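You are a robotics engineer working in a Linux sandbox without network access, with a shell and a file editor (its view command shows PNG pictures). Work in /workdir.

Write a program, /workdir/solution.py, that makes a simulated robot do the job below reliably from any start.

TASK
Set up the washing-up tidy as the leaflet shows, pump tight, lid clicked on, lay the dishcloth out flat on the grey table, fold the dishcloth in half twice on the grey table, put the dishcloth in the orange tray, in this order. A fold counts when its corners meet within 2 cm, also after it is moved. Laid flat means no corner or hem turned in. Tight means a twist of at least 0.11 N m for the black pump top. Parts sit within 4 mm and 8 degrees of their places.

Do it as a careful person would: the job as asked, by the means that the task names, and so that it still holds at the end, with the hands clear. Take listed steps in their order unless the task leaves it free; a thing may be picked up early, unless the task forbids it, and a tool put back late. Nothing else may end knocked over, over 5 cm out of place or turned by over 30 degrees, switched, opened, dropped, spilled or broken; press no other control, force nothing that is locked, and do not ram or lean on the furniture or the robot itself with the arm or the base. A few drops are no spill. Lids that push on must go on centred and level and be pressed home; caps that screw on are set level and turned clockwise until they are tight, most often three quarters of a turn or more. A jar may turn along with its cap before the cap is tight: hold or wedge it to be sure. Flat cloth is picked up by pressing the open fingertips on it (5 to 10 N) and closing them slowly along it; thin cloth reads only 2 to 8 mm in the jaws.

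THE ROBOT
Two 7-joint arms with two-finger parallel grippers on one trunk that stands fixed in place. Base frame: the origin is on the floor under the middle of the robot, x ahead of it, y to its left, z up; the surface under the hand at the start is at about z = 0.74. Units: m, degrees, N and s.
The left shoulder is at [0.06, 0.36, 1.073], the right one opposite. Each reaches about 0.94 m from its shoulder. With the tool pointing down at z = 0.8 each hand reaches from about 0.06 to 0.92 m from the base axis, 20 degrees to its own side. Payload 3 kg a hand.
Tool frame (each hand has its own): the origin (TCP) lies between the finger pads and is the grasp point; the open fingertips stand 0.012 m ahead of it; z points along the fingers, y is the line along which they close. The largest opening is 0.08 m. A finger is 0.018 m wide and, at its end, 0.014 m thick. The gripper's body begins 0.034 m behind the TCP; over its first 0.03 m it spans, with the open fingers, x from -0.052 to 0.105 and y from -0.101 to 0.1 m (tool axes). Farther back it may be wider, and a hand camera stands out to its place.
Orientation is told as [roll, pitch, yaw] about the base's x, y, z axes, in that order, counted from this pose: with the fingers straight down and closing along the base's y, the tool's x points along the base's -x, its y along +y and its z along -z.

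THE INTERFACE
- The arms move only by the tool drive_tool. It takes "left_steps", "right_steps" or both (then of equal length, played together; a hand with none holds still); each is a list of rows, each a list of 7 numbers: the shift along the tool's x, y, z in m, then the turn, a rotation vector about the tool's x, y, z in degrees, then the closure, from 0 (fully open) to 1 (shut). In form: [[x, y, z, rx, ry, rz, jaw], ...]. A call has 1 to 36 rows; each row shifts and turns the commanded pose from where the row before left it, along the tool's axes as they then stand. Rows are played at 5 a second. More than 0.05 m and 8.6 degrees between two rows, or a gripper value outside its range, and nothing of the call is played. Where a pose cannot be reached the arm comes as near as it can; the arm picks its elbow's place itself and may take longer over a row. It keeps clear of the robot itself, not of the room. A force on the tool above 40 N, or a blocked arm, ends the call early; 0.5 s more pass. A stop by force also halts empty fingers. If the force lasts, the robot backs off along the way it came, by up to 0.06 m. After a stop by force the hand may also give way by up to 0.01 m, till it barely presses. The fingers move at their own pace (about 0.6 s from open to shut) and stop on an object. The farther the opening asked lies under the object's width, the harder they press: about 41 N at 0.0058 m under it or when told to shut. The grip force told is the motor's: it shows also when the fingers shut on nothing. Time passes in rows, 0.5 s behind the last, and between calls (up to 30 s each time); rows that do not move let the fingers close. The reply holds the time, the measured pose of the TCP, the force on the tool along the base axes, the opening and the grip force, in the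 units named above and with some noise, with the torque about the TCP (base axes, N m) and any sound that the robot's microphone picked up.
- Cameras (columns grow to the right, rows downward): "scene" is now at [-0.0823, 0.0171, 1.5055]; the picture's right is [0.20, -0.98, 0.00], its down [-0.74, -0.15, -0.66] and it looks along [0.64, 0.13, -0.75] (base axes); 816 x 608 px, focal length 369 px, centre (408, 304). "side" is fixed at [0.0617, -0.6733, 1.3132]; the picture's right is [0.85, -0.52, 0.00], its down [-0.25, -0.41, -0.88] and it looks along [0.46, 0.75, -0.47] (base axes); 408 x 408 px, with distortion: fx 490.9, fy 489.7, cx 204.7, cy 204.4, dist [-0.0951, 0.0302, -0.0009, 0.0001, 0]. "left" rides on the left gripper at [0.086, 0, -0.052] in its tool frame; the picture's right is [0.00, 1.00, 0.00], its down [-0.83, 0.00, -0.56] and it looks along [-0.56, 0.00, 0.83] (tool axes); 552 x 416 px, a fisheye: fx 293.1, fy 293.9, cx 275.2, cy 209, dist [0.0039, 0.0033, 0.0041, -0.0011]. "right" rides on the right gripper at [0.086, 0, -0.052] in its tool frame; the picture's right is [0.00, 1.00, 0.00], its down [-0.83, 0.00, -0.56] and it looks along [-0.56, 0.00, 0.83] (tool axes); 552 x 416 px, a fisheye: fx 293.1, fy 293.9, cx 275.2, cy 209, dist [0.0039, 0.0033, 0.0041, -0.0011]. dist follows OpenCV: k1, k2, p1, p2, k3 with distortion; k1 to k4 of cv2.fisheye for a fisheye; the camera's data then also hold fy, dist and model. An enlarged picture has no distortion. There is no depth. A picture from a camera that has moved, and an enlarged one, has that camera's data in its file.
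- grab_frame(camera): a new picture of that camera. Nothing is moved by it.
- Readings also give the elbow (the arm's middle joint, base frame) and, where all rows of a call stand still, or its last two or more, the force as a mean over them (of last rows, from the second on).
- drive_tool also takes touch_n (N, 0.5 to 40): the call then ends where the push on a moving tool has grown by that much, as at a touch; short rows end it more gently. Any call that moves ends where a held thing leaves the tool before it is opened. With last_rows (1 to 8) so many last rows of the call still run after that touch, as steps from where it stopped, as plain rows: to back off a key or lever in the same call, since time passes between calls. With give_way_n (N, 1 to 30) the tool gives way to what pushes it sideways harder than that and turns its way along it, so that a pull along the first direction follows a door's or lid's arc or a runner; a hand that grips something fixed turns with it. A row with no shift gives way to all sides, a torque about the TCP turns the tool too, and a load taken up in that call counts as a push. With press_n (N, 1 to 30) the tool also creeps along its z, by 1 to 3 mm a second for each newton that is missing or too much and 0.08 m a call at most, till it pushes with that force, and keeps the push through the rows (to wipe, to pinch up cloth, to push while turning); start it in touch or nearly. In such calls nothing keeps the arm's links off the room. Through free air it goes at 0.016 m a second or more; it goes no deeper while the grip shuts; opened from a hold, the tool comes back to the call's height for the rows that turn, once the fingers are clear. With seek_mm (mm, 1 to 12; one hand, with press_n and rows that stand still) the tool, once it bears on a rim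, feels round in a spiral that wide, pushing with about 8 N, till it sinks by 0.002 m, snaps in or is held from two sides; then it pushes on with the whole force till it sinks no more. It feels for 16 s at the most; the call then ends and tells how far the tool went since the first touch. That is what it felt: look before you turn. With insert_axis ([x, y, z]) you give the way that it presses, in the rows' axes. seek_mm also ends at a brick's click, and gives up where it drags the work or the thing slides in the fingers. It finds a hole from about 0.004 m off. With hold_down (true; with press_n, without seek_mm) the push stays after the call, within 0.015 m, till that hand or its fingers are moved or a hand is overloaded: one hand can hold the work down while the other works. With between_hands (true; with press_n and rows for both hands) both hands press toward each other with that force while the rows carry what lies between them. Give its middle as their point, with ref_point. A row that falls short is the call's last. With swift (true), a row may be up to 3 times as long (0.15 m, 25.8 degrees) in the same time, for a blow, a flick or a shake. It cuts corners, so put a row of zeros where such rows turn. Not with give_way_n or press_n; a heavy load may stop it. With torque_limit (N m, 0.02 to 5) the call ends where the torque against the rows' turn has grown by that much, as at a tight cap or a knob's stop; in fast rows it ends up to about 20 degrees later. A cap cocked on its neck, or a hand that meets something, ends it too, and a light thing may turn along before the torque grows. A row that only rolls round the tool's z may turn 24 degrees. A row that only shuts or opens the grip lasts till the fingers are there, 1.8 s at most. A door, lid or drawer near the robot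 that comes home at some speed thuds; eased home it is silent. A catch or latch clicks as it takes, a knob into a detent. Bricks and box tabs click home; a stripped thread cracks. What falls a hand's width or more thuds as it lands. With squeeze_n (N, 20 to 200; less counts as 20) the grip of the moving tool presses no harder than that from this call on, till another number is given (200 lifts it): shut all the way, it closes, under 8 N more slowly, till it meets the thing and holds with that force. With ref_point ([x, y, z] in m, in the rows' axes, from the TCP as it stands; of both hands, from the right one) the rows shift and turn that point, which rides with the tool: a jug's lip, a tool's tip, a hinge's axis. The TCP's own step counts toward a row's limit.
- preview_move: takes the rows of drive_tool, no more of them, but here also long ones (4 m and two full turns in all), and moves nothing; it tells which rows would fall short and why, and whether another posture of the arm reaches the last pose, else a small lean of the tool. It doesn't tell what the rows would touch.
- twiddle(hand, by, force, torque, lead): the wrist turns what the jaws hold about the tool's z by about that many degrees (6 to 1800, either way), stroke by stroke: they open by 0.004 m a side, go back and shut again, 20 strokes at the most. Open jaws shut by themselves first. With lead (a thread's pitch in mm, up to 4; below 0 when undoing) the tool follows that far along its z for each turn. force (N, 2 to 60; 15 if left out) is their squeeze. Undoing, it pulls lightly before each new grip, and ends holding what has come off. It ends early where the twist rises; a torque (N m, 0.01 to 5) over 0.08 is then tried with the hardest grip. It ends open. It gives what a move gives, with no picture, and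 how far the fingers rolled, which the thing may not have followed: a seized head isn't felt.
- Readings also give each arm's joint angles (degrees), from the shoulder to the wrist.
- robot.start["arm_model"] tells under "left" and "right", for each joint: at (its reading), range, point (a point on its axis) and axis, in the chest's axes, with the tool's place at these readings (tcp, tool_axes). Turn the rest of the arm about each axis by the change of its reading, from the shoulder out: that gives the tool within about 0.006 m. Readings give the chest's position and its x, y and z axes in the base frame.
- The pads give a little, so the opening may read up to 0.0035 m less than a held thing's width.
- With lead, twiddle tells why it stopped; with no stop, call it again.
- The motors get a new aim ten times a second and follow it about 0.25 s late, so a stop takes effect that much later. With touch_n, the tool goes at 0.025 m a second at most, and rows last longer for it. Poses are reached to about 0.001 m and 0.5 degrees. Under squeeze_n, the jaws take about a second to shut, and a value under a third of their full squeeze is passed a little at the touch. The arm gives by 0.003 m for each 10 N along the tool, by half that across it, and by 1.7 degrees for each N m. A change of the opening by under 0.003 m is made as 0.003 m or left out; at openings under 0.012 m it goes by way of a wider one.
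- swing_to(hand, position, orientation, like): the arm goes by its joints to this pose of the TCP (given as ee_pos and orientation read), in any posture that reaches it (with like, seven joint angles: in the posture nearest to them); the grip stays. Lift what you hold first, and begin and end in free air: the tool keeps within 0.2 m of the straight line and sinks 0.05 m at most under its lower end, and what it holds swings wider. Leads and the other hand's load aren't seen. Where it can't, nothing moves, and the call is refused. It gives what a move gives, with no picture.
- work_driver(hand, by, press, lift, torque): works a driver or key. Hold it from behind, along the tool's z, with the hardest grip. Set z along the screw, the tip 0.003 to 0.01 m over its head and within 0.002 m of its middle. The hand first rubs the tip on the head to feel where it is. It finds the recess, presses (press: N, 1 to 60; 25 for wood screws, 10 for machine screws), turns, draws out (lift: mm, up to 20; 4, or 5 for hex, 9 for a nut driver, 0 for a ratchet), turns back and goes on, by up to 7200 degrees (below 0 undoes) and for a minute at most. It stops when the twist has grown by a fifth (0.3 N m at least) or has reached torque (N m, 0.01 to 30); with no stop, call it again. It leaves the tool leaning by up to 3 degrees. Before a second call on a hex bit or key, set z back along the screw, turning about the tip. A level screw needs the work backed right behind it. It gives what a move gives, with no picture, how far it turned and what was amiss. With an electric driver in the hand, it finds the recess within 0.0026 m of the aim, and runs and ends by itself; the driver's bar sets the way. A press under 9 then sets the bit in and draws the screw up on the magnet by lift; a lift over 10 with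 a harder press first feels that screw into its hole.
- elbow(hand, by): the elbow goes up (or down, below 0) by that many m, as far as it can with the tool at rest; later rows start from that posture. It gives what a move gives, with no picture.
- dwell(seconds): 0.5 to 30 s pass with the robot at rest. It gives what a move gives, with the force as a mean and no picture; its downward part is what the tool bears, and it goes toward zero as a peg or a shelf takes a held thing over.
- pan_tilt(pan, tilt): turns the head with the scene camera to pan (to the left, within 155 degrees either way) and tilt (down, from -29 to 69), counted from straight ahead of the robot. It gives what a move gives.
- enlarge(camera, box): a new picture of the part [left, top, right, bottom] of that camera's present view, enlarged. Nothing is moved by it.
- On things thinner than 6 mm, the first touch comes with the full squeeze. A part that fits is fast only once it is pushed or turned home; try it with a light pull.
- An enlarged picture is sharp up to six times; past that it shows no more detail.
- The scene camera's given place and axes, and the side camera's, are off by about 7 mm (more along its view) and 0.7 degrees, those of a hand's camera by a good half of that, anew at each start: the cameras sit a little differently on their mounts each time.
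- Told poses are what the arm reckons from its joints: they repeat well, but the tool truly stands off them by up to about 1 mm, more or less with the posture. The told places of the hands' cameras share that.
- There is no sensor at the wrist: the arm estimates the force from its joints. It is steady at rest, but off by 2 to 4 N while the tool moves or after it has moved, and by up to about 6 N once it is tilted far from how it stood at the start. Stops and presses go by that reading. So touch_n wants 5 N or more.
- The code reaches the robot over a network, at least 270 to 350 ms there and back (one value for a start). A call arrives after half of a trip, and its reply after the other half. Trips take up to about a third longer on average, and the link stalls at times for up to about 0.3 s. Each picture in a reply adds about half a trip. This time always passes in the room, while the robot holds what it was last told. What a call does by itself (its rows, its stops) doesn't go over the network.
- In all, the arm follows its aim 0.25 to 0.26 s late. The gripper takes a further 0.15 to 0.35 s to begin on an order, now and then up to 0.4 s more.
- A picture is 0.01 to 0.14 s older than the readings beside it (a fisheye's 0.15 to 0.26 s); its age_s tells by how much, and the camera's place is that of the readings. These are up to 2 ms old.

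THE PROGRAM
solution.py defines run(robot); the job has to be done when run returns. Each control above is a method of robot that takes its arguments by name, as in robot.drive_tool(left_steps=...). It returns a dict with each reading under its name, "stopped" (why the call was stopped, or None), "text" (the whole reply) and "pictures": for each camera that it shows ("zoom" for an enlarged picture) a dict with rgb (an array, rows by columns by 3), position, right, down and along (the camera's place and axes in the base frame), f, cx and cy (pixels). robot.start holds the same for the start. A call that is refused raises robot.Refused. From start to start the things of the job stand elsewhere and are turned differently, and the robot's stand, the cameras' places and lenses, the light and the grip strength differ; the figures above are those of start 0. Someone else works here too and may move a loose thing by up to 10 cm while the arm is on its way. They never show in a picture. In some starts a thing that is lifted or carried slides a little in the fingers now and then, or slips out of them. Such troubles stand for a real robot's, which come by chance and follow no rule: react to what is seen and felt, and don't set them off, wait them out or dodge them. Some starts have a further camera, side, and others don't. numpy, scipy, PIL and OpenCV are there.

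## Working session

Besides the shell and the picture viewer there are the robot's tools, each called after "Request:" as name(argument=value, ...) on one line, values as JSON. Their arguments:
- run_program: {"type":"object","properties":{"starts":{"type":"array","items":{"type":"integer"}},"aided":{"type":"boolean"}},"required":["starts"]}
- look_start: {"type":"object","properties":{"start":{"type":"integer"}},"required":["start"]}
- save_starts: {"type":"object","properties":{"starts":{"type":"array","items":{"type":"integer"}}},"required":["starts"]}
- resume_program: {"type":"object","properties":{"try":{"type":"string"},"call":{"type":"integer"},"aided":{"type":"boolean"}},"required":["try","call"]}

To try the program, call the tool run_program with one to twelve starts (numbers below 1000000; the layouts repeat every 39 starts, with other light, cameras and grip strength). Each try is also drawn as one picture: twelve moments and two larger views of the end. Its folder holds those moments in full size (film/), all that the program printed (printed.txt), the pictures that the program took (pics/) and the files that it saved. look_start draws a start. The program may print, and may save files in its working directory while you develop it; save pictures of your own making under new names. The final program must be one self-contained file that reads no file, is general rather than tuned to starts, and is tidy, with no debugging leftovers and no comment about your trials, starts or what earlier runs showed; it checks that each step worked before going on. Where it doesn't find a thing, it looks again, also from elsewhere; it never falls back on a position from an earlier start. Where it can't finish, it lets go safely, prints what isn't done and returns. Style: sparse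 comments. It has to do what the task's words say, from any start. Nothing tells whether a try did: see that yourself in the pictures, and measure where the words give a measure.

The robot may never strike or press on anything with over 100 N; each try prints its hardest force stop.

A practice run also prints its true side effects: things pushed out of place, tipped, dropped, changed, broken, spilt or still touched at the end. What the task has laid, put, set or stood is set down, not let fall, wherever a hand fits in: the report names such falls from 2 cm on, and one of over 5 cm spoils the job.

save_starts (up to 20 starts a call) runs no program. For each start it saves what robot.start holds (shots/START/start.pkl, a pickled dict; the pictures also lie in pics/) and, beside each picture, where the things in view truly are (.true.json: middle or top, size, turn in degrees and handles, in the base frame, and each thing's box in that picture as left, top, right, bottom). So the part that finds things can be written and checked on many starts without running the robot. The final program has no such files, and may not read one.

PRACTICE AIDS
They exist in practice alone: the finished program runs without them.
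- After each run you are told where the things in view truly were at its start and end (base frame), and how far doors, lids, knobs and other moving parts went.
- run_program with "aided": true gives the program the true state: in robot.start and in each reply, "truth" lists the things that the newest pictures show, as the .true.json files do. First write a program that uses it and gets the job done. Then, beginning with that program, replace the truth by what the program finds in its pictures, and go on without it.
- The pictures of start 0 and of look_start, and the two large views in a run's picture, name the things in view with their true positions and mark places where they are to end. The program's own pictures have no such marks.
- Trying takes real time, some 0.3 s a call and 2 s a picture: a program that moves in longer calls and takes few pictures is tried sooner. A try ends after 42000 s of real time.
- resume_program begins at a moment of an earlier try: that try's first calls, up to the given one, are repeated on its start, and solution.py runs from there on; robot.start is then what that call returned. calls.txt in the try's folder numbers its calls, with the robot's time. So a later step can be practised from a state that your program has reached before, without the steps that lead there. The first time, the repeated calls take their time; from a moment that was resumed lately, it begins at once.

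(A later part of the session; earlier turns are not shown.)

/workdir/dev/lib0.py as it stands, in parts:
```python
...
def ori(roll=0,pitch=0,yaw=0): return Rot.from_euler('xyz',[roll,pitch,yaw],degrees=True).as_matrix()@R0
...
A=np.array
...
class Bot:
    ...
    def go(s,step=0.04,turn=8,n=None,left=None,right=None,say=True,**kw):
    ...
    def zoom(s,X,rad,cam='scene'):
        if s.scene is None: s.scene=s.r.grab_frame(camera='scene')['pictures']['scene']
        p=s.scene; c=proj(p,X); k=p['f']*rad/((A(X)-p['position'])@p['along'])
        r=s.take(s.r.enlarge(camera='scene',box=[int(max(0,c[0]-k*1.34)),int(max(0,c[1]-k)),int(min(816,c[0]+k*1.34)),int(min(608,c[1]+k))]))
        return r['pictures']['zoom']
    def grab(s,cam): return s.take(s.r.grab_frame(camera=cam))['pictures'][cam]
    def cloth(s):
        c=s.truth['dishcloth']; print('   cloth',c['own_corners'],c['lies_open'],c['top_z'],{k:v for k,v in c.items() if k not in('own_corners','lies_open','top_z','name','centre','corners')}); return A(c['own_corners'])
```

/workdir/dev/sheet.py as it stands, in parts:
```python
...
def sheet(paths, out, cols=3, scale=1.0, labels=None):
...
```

View /workdir/dev/v/a.png

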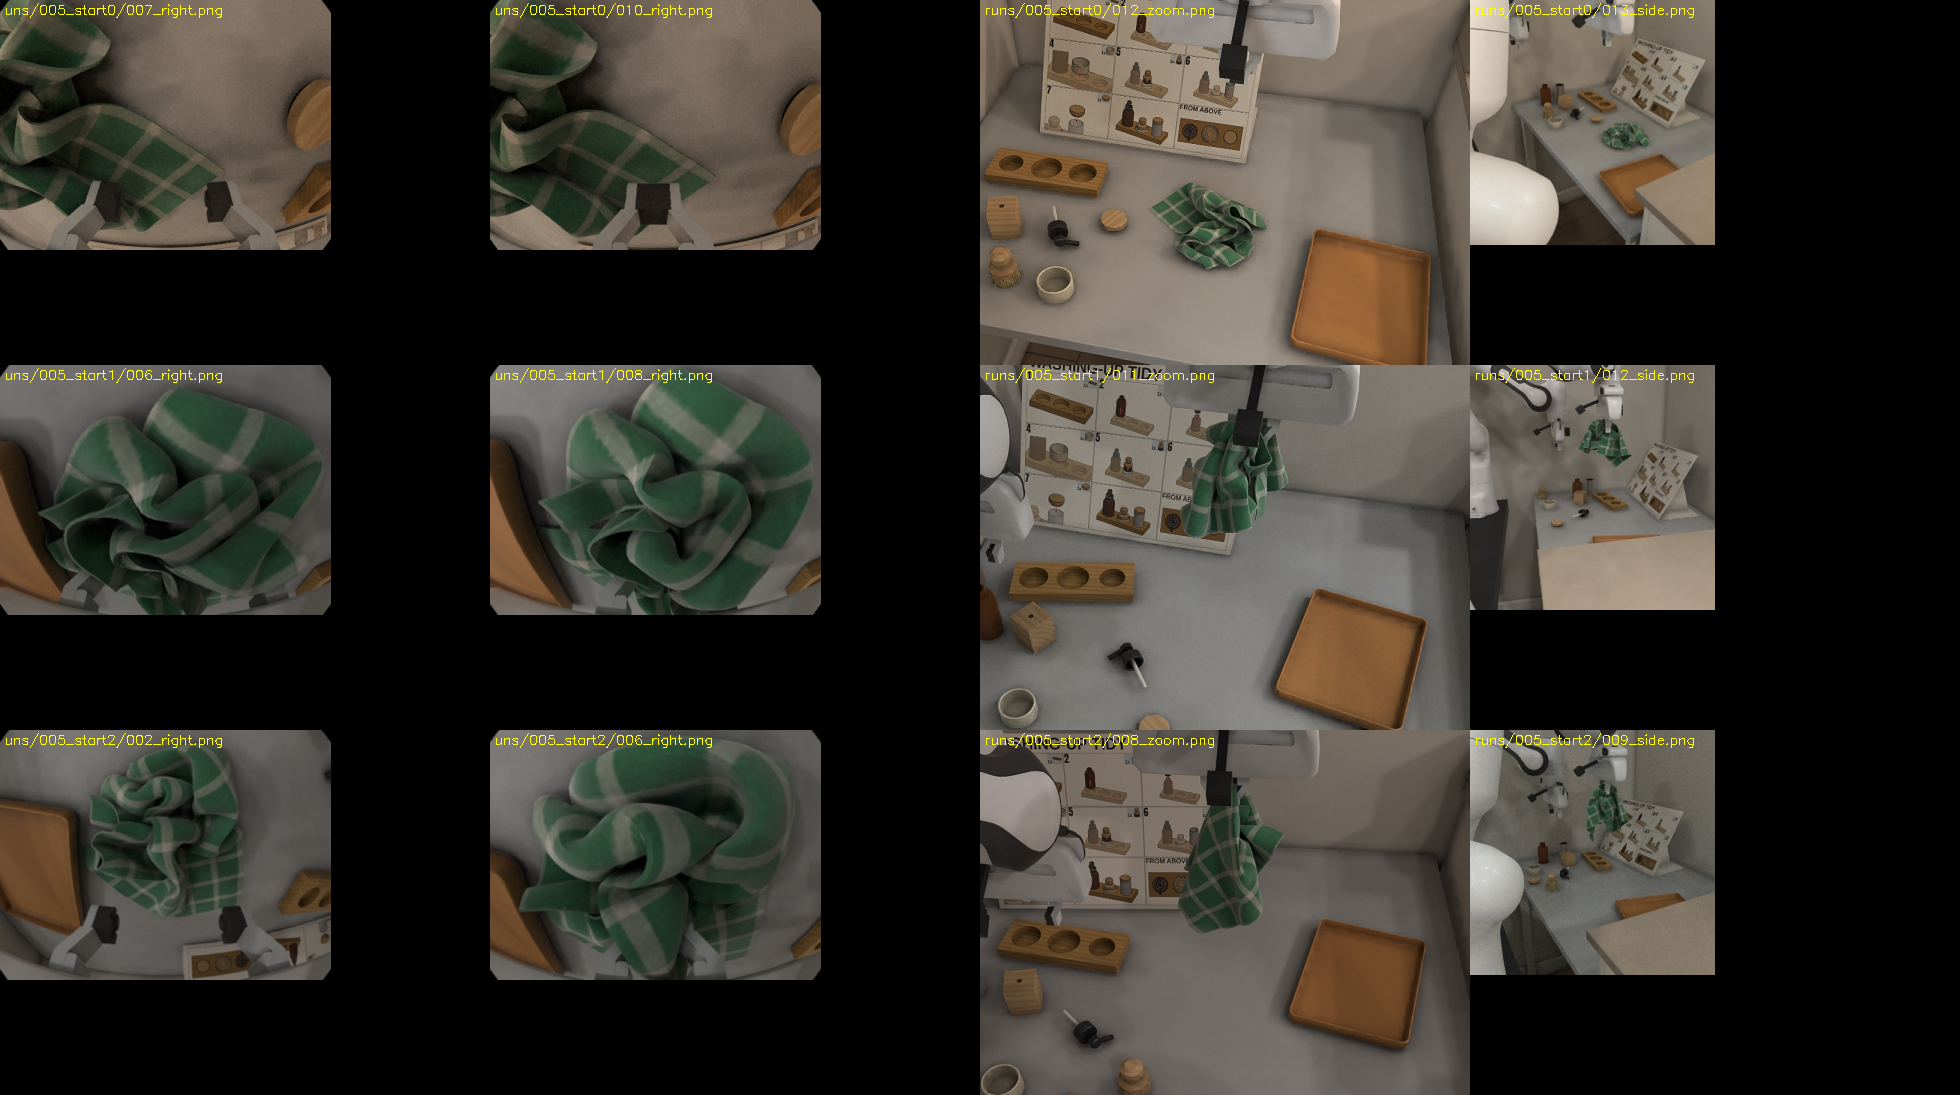

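```bash
cd /workdir; cat > dev/truth.py <<'E'
import json,glob,pickle,numpy as np
def truth(s):
    th={}
    for f in glob.glob(f'/workdir/shots/{s}/pics/*.true.json'):
        for t in json.load(open(f))['things']: th[t['name']]=t
    return th
def start(s): return pickle.load(open(f'/workdir/shots/{s}/start.pkl','rb'))
E
python3 - <<'E'
import sys; sys.path.insert(0,'/workdir/dev')
from truth import *; from sheet import sheet
import cv2
ims=[]
K=400
def px(x,y): return (int((0.7-y)*K),int((1.0-x)*K))
for s in range(20):
    T=truth(s); im=np.full((300,450,3),255,np.uint8)
    for n,t in T.items():
        c=t.get('centre',t.get('top'))
        if n=='dishcloth':
            cv2.polylines(im,[np.array([px(*p[:2]) for p in t['corners']])],True,(0,160,0),1)
            for i,p in enumerate(t['own_corners']): cv2.putText(im,str(i),px(*p[:2]),0,0.35,(0,100,0))
            continue
        if n=='tray': continue
        a=np.radians(t['yaw']); u=np.array([np.cos(a),np.sin(a)]); v=np.array([-u[1],u[0]]); sz=t['size']
        if 'pump top' in n:
            cv2.circle(im,px(*c[:2]),int(0.017*K),(0,0,0),-1); cv2.line(im,px(*(c[:2]-0.045*v)),px(*(c[:2]+0.045*v)),(0,0,0),2); cv2.line(im,px(*c[:2]),px(*(c[:2]+0.03*u)),(0,0,255),1)
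        elif abs(sz[0]-sz[1])<1e-4 and 'block' not in n:
            cv2.circle(im,px(*c[:2]),int(sz[0]/2*K),(0,0,200),1); cv2.putText(im,{'brown soap bottle':'Bo','brush dish':'D','steel tin':'T','round pot brush':'Br','wooden tin lid':'L'}[n],px(c[0]-0.005,c[1]+0.015),0,0.35,(0,0,0))
        else:
            cv2.polylines(im,[np.array([px(*(c[:2]+i*u*sz[0]/2+j*v*sz[1]/2)) for i,j in((1,1),(1,-1),(-1,-1),(-1,1))])],True,(200,0,0),1)
            if 'base' in n: cv2.line(im,px(*c[:2]),px(*(c[:2]+0.1*u)),(200,0,0),1)
    cv2.drawMarker(im,px(0.5,0),(0,0,0))
    ims.append(im)
    c=T['dishcloth']; print(s,T['grey table']['top'],T['tidy base']['centre'],T['tidy base']['yaw'],T['black pump top']['yaw'],T.get('tidy leaflet',{}).get('centre'),T.get('tidy leaflet',{}).get('yaw'),np.round(np.array(c['own_corners'])[3]-c['centre'],3)[:2])
sheet(ims,'/workdir/dev/v/a.png',4)
E
```

```text
0 [0.748, 0.14, 0.74] [0.737, 0.398, 0.751] 91.0 -64.0 None None [0.037 0.125]
1 [0.648, 0.09, 0.74] [0.639, 0.334, 0.751] -78.0 125.0 None None [0.113 0.102]
2 [0.648, 0.09, 0.74] [0.664, 0.339, 0.751] -96.0 -42.0 [0.871, 0.286, 0.873] -86.0 [0.111 0.112]
3 [0.648, 0.09, 0.74] [0.598, 0.44, 0.751] -4.0 -131.0 [0.84, 0.24, 0.873] -90.0 [0.079 0.123]
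4 [0.748, 0.19, 0.74] [0.759, 0.449, 0.751] 121.0 -164.0 None None [0.102 0.097]
5 [0.698, 0.14, 0.74] [0.697, 0.333, 0.751] 71.0 51.0 None None [0.009 0.053]
6 [0.698, 0.09, 0.74] [0.712, 0.293, 0.751] 89.0 96.0 None None [0.12  0.081]
7 [0.698, 0.14, 0.74] [0.7, 0.364, 0.751] -75.0 -145.0 None None [0.083 0.053]
8 [0.598, 0.14, 0.74] [0.582, 0.363, 0.751] -89.0 -11.0 None None [0.099 0.112]
9 [0.748, 0.09, 0.74] [0.793, 0.359, 0.751] 101.0 25.0 None None [0.091 0.107]
10 [0.648, 0.14, 0.74] [0.68, 0.413, 0.751] -90.0 -66.0 None None [0.01  0.072]
11 [0.648, 0.09, 0.74] [0.609, 0.369, 0.751] -91.0 -38.0 None None [0.103 0.095]
12 [0.798, 0.09, 0.74] [0.853, 0.324, 0.751] -102.0 133.0 None None [0.028 0.091]
13 [0.698, 0.14, 0.74] [0.718, 0.392, 0.751] -85.0 158.0 None None [0.089 0.094]
14 [0.748, 0.09, 0.74] [0.768, 0.286, 0.751] -75.0 -86.0 None None [0.118 0.092]
15 [0.648, 0.09, 0.74] [0.658, 0.422, 0.751] 93.0 -72.0 None None [0.101 0.103]
16 [0.748, 0.14, 0.74] [0.742, 0.347, 0.751] -70.0 -52.0 None None [0.104 0.106]
17 [0.648, 0.09, 0.74] [0.679, 0.396, 0.751] 104.0 92.0 None None [0.082 0.108]
18 [0.648, 0.09, 0.74] [0.644, 0.295, 0.751] -93.0 179.0 None None [0.089 0.11 ]
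19 [0.748, 0.14, 0.74] [0.75, 0.345, 0.751] -110.0 131.0 None None [0.049 0.063]
```

View /workdir/dev/v/a.png

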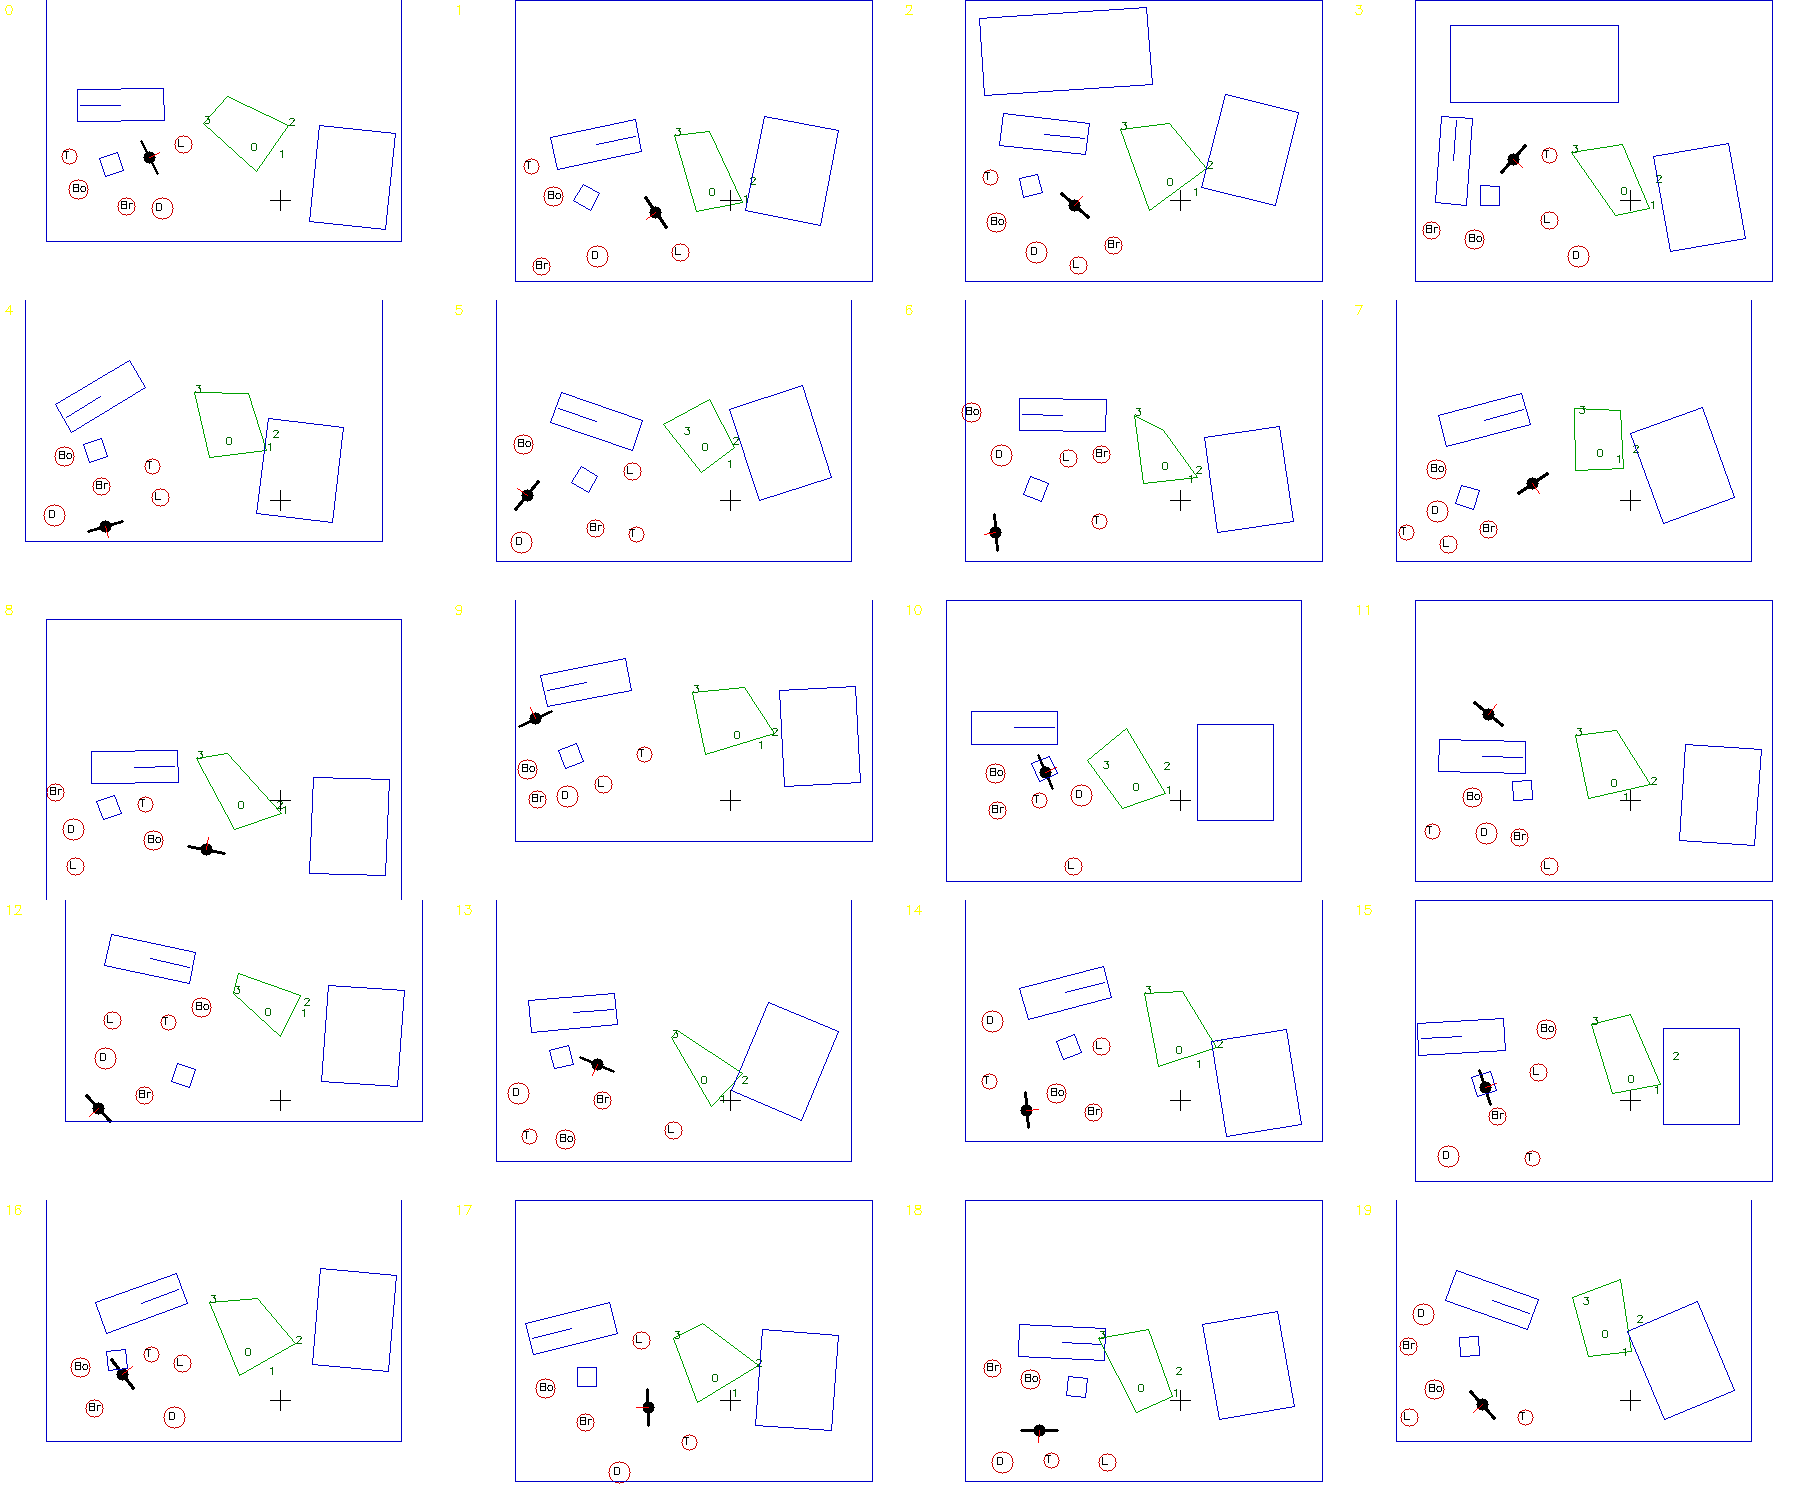

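```bash
cd /workdir; python3 - <<'E'
import sys; sys.path.insert(0,'/workdir/dev')
from truth import *; from sheet import sheet
for s in range(20):
    T=truth(s); print(s,{n.split()[-1]:(t['centre'],t['tilt']) for n,t in T.items() if t.get('tilt',0) not in (0,) or n=='black pump top' or (s in (10,15,16) and 'block' in n)}, [n for n in ['tidy base','brown soap bottle','brush dish','steel tin','round pot brush','black pump top','wooden tin lid','pump block'] if n not in T])
sheet([f'/workdir/shots/{s}/pics/000_left.png' for s in (10,15,16,11,12,18,6,8,9)],'/workdir/dev/v/a.png',3)
E
```

```text
0 {'top': ([0.606, 0.327, 0.754], 90)} []
1 {'top': ([0.469, 0.185, 0.754], 90)} []
2 {'top': ([0.487, 0.263, 0.754], 90)} []
3 {'top': ([0.602, 0.292, 0.754], 90)} []
4 {'top': ([0.434, 0.436, 0.754], 90)} []
5 {'top': ([0.511, 0.507, 0.754], 90)} []
6 {'top': ([0.418, 0.46, 0.754], 90)} []
7 {'top': ([0.541, 0.243, 0.754], 90)} []
8 {'top': ([0.376, 0.184, 0.754], 90)} []
9 {'top': ([0.703, 0.486, 0.761], 107)} []
10 {'top': ([0.57, 0.336, 0.791], 0), 'block': ([0.578, 0.339, 0.768], 0)} []
11 {'top': ([0.715, 0.353, 0.754], 90)} []
12 {'top': ([0.479, 0.454, 0.754], 90)} []
13 {'top': ([0.589, 0.332, 0.754], 90)} []
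14 {'top': ([0.475, 0.383, 0.754], 90)} []
15 {'top': ([0.531, 0.362, 0.791], 0), 'block': ([0.54, 0.365, 0.768], 0)} []
16 {'top': ([0.565, 0.393, 0.761], 107), 'block': ([0.599, 0.407, 0.768], 0)} []
17 {'top': ([0.482, 0.205, 0.754], 90)} []
18 {'top': ([0.424, 0.352, 0.754], 90)} []
19 {'top': ([0.488, 0.369, 0.754], 90)} []
```

View /workdir/dev/v/a.png

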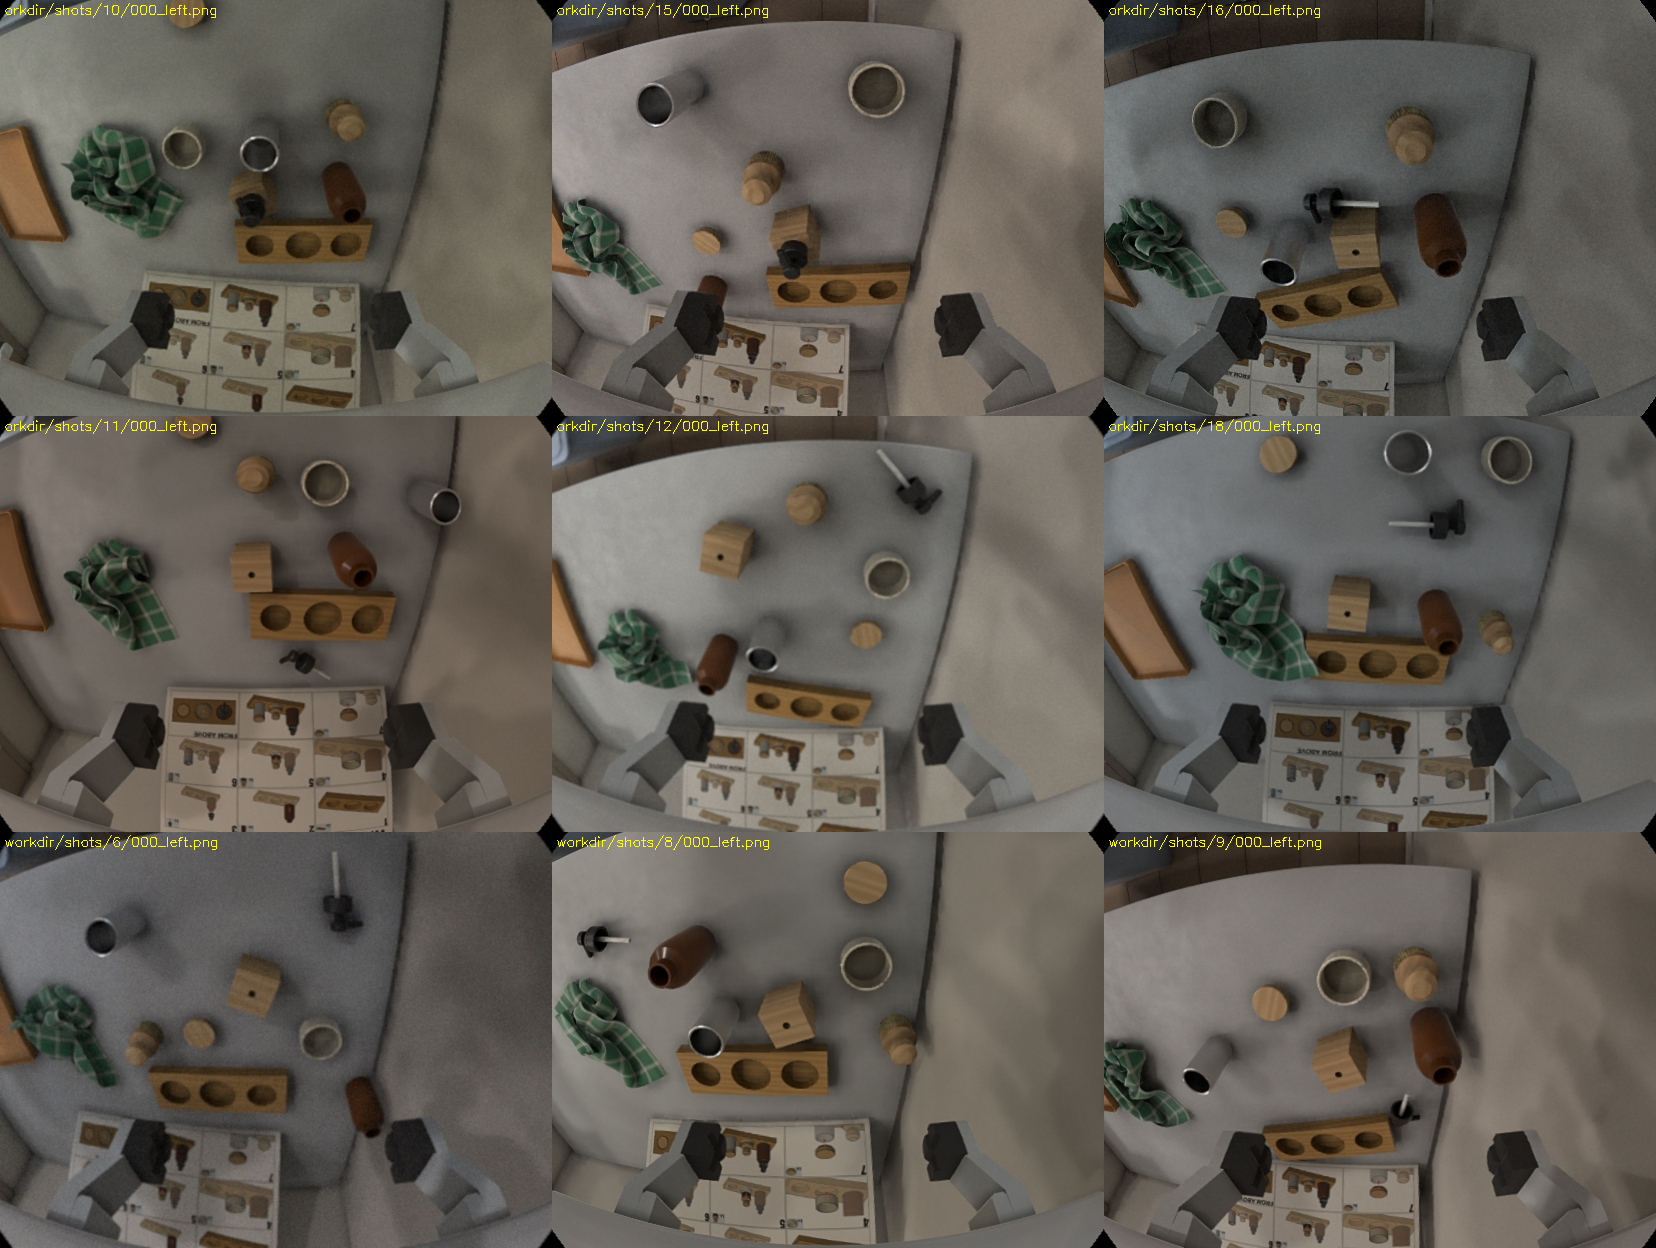

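```bash
cd /workdir; cat >> dev/lib0.py <<'E'
import os,sys
def setup():
    sys.stdout=open('log.txt','w',buffering=1)
    return int(os.getcwd().split('start')[-1].split('_')[0])
E
cat > solution.py <<'E'
import sys; sys.path.insert(0,'/workdir/dev')
from lib0 import *
# depth along bisector, side offset, closing angle from the bisector, opening, force, rows
V=[(0.045,0,0,0.04,7,10),(0.015,0,0,0.05,7,10),(0.035,0,90,0.04,7,10),(0.025,0,90,0.06,7,10),
   (0.022,0.008,45,0.04,7,10),(0.03,0,0,0.03,7,10),(0.03,0,90,0.025,7,10),(0.045,0,0,0.04,7,1),
   (0.02,0,0,0.03,7,1),(0.03,0,90,0.03,4,1),(0.03,0,90,0.03,12,1),(0.008,0,0,0.04,7,1)]
def run(robot):
    S=setup(); b=Bot(robot); print(time.strftime('%H:%M:%S'))
    d,o,ang,op,F,n=V[S//39]; print(V[S//39])
    C=b.cloth()
    c=C[3]+A([0.05*d+o,-d,0]); R=ori(0,0,-ang); j=1-op/0.08
    b.go(right=[([0.45,-0.25,1.05],None,None)],left=[([c[0],c[1],0.9],R,j)])
    b.go(left=[([c[0],c[1],0.762],R,j)])
    b.go(left=[(None,None,j)],n=2,press_n=F)
    b.grab('left')
    b.go(left=[(None,None,1)],n=n,press_n=F)
    b.grab('left')
    b.go(left=[([c[0],c[1],0.82],R,1)])
    b.grab('left'); b.cloth()
    if b.st['left_finger_gap']<0.0005: return
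    b.go(left=[([0.6,0.1,1.0],R,1),([0.6,0.1,1.2],ori(),1)])
    b.zoom([0.6,0.1,0.98],0.26); b.cloth()
    b.grab('side')
    print(time.strftime('%H:%M:%S'))
E
```

```text
(no output)
```

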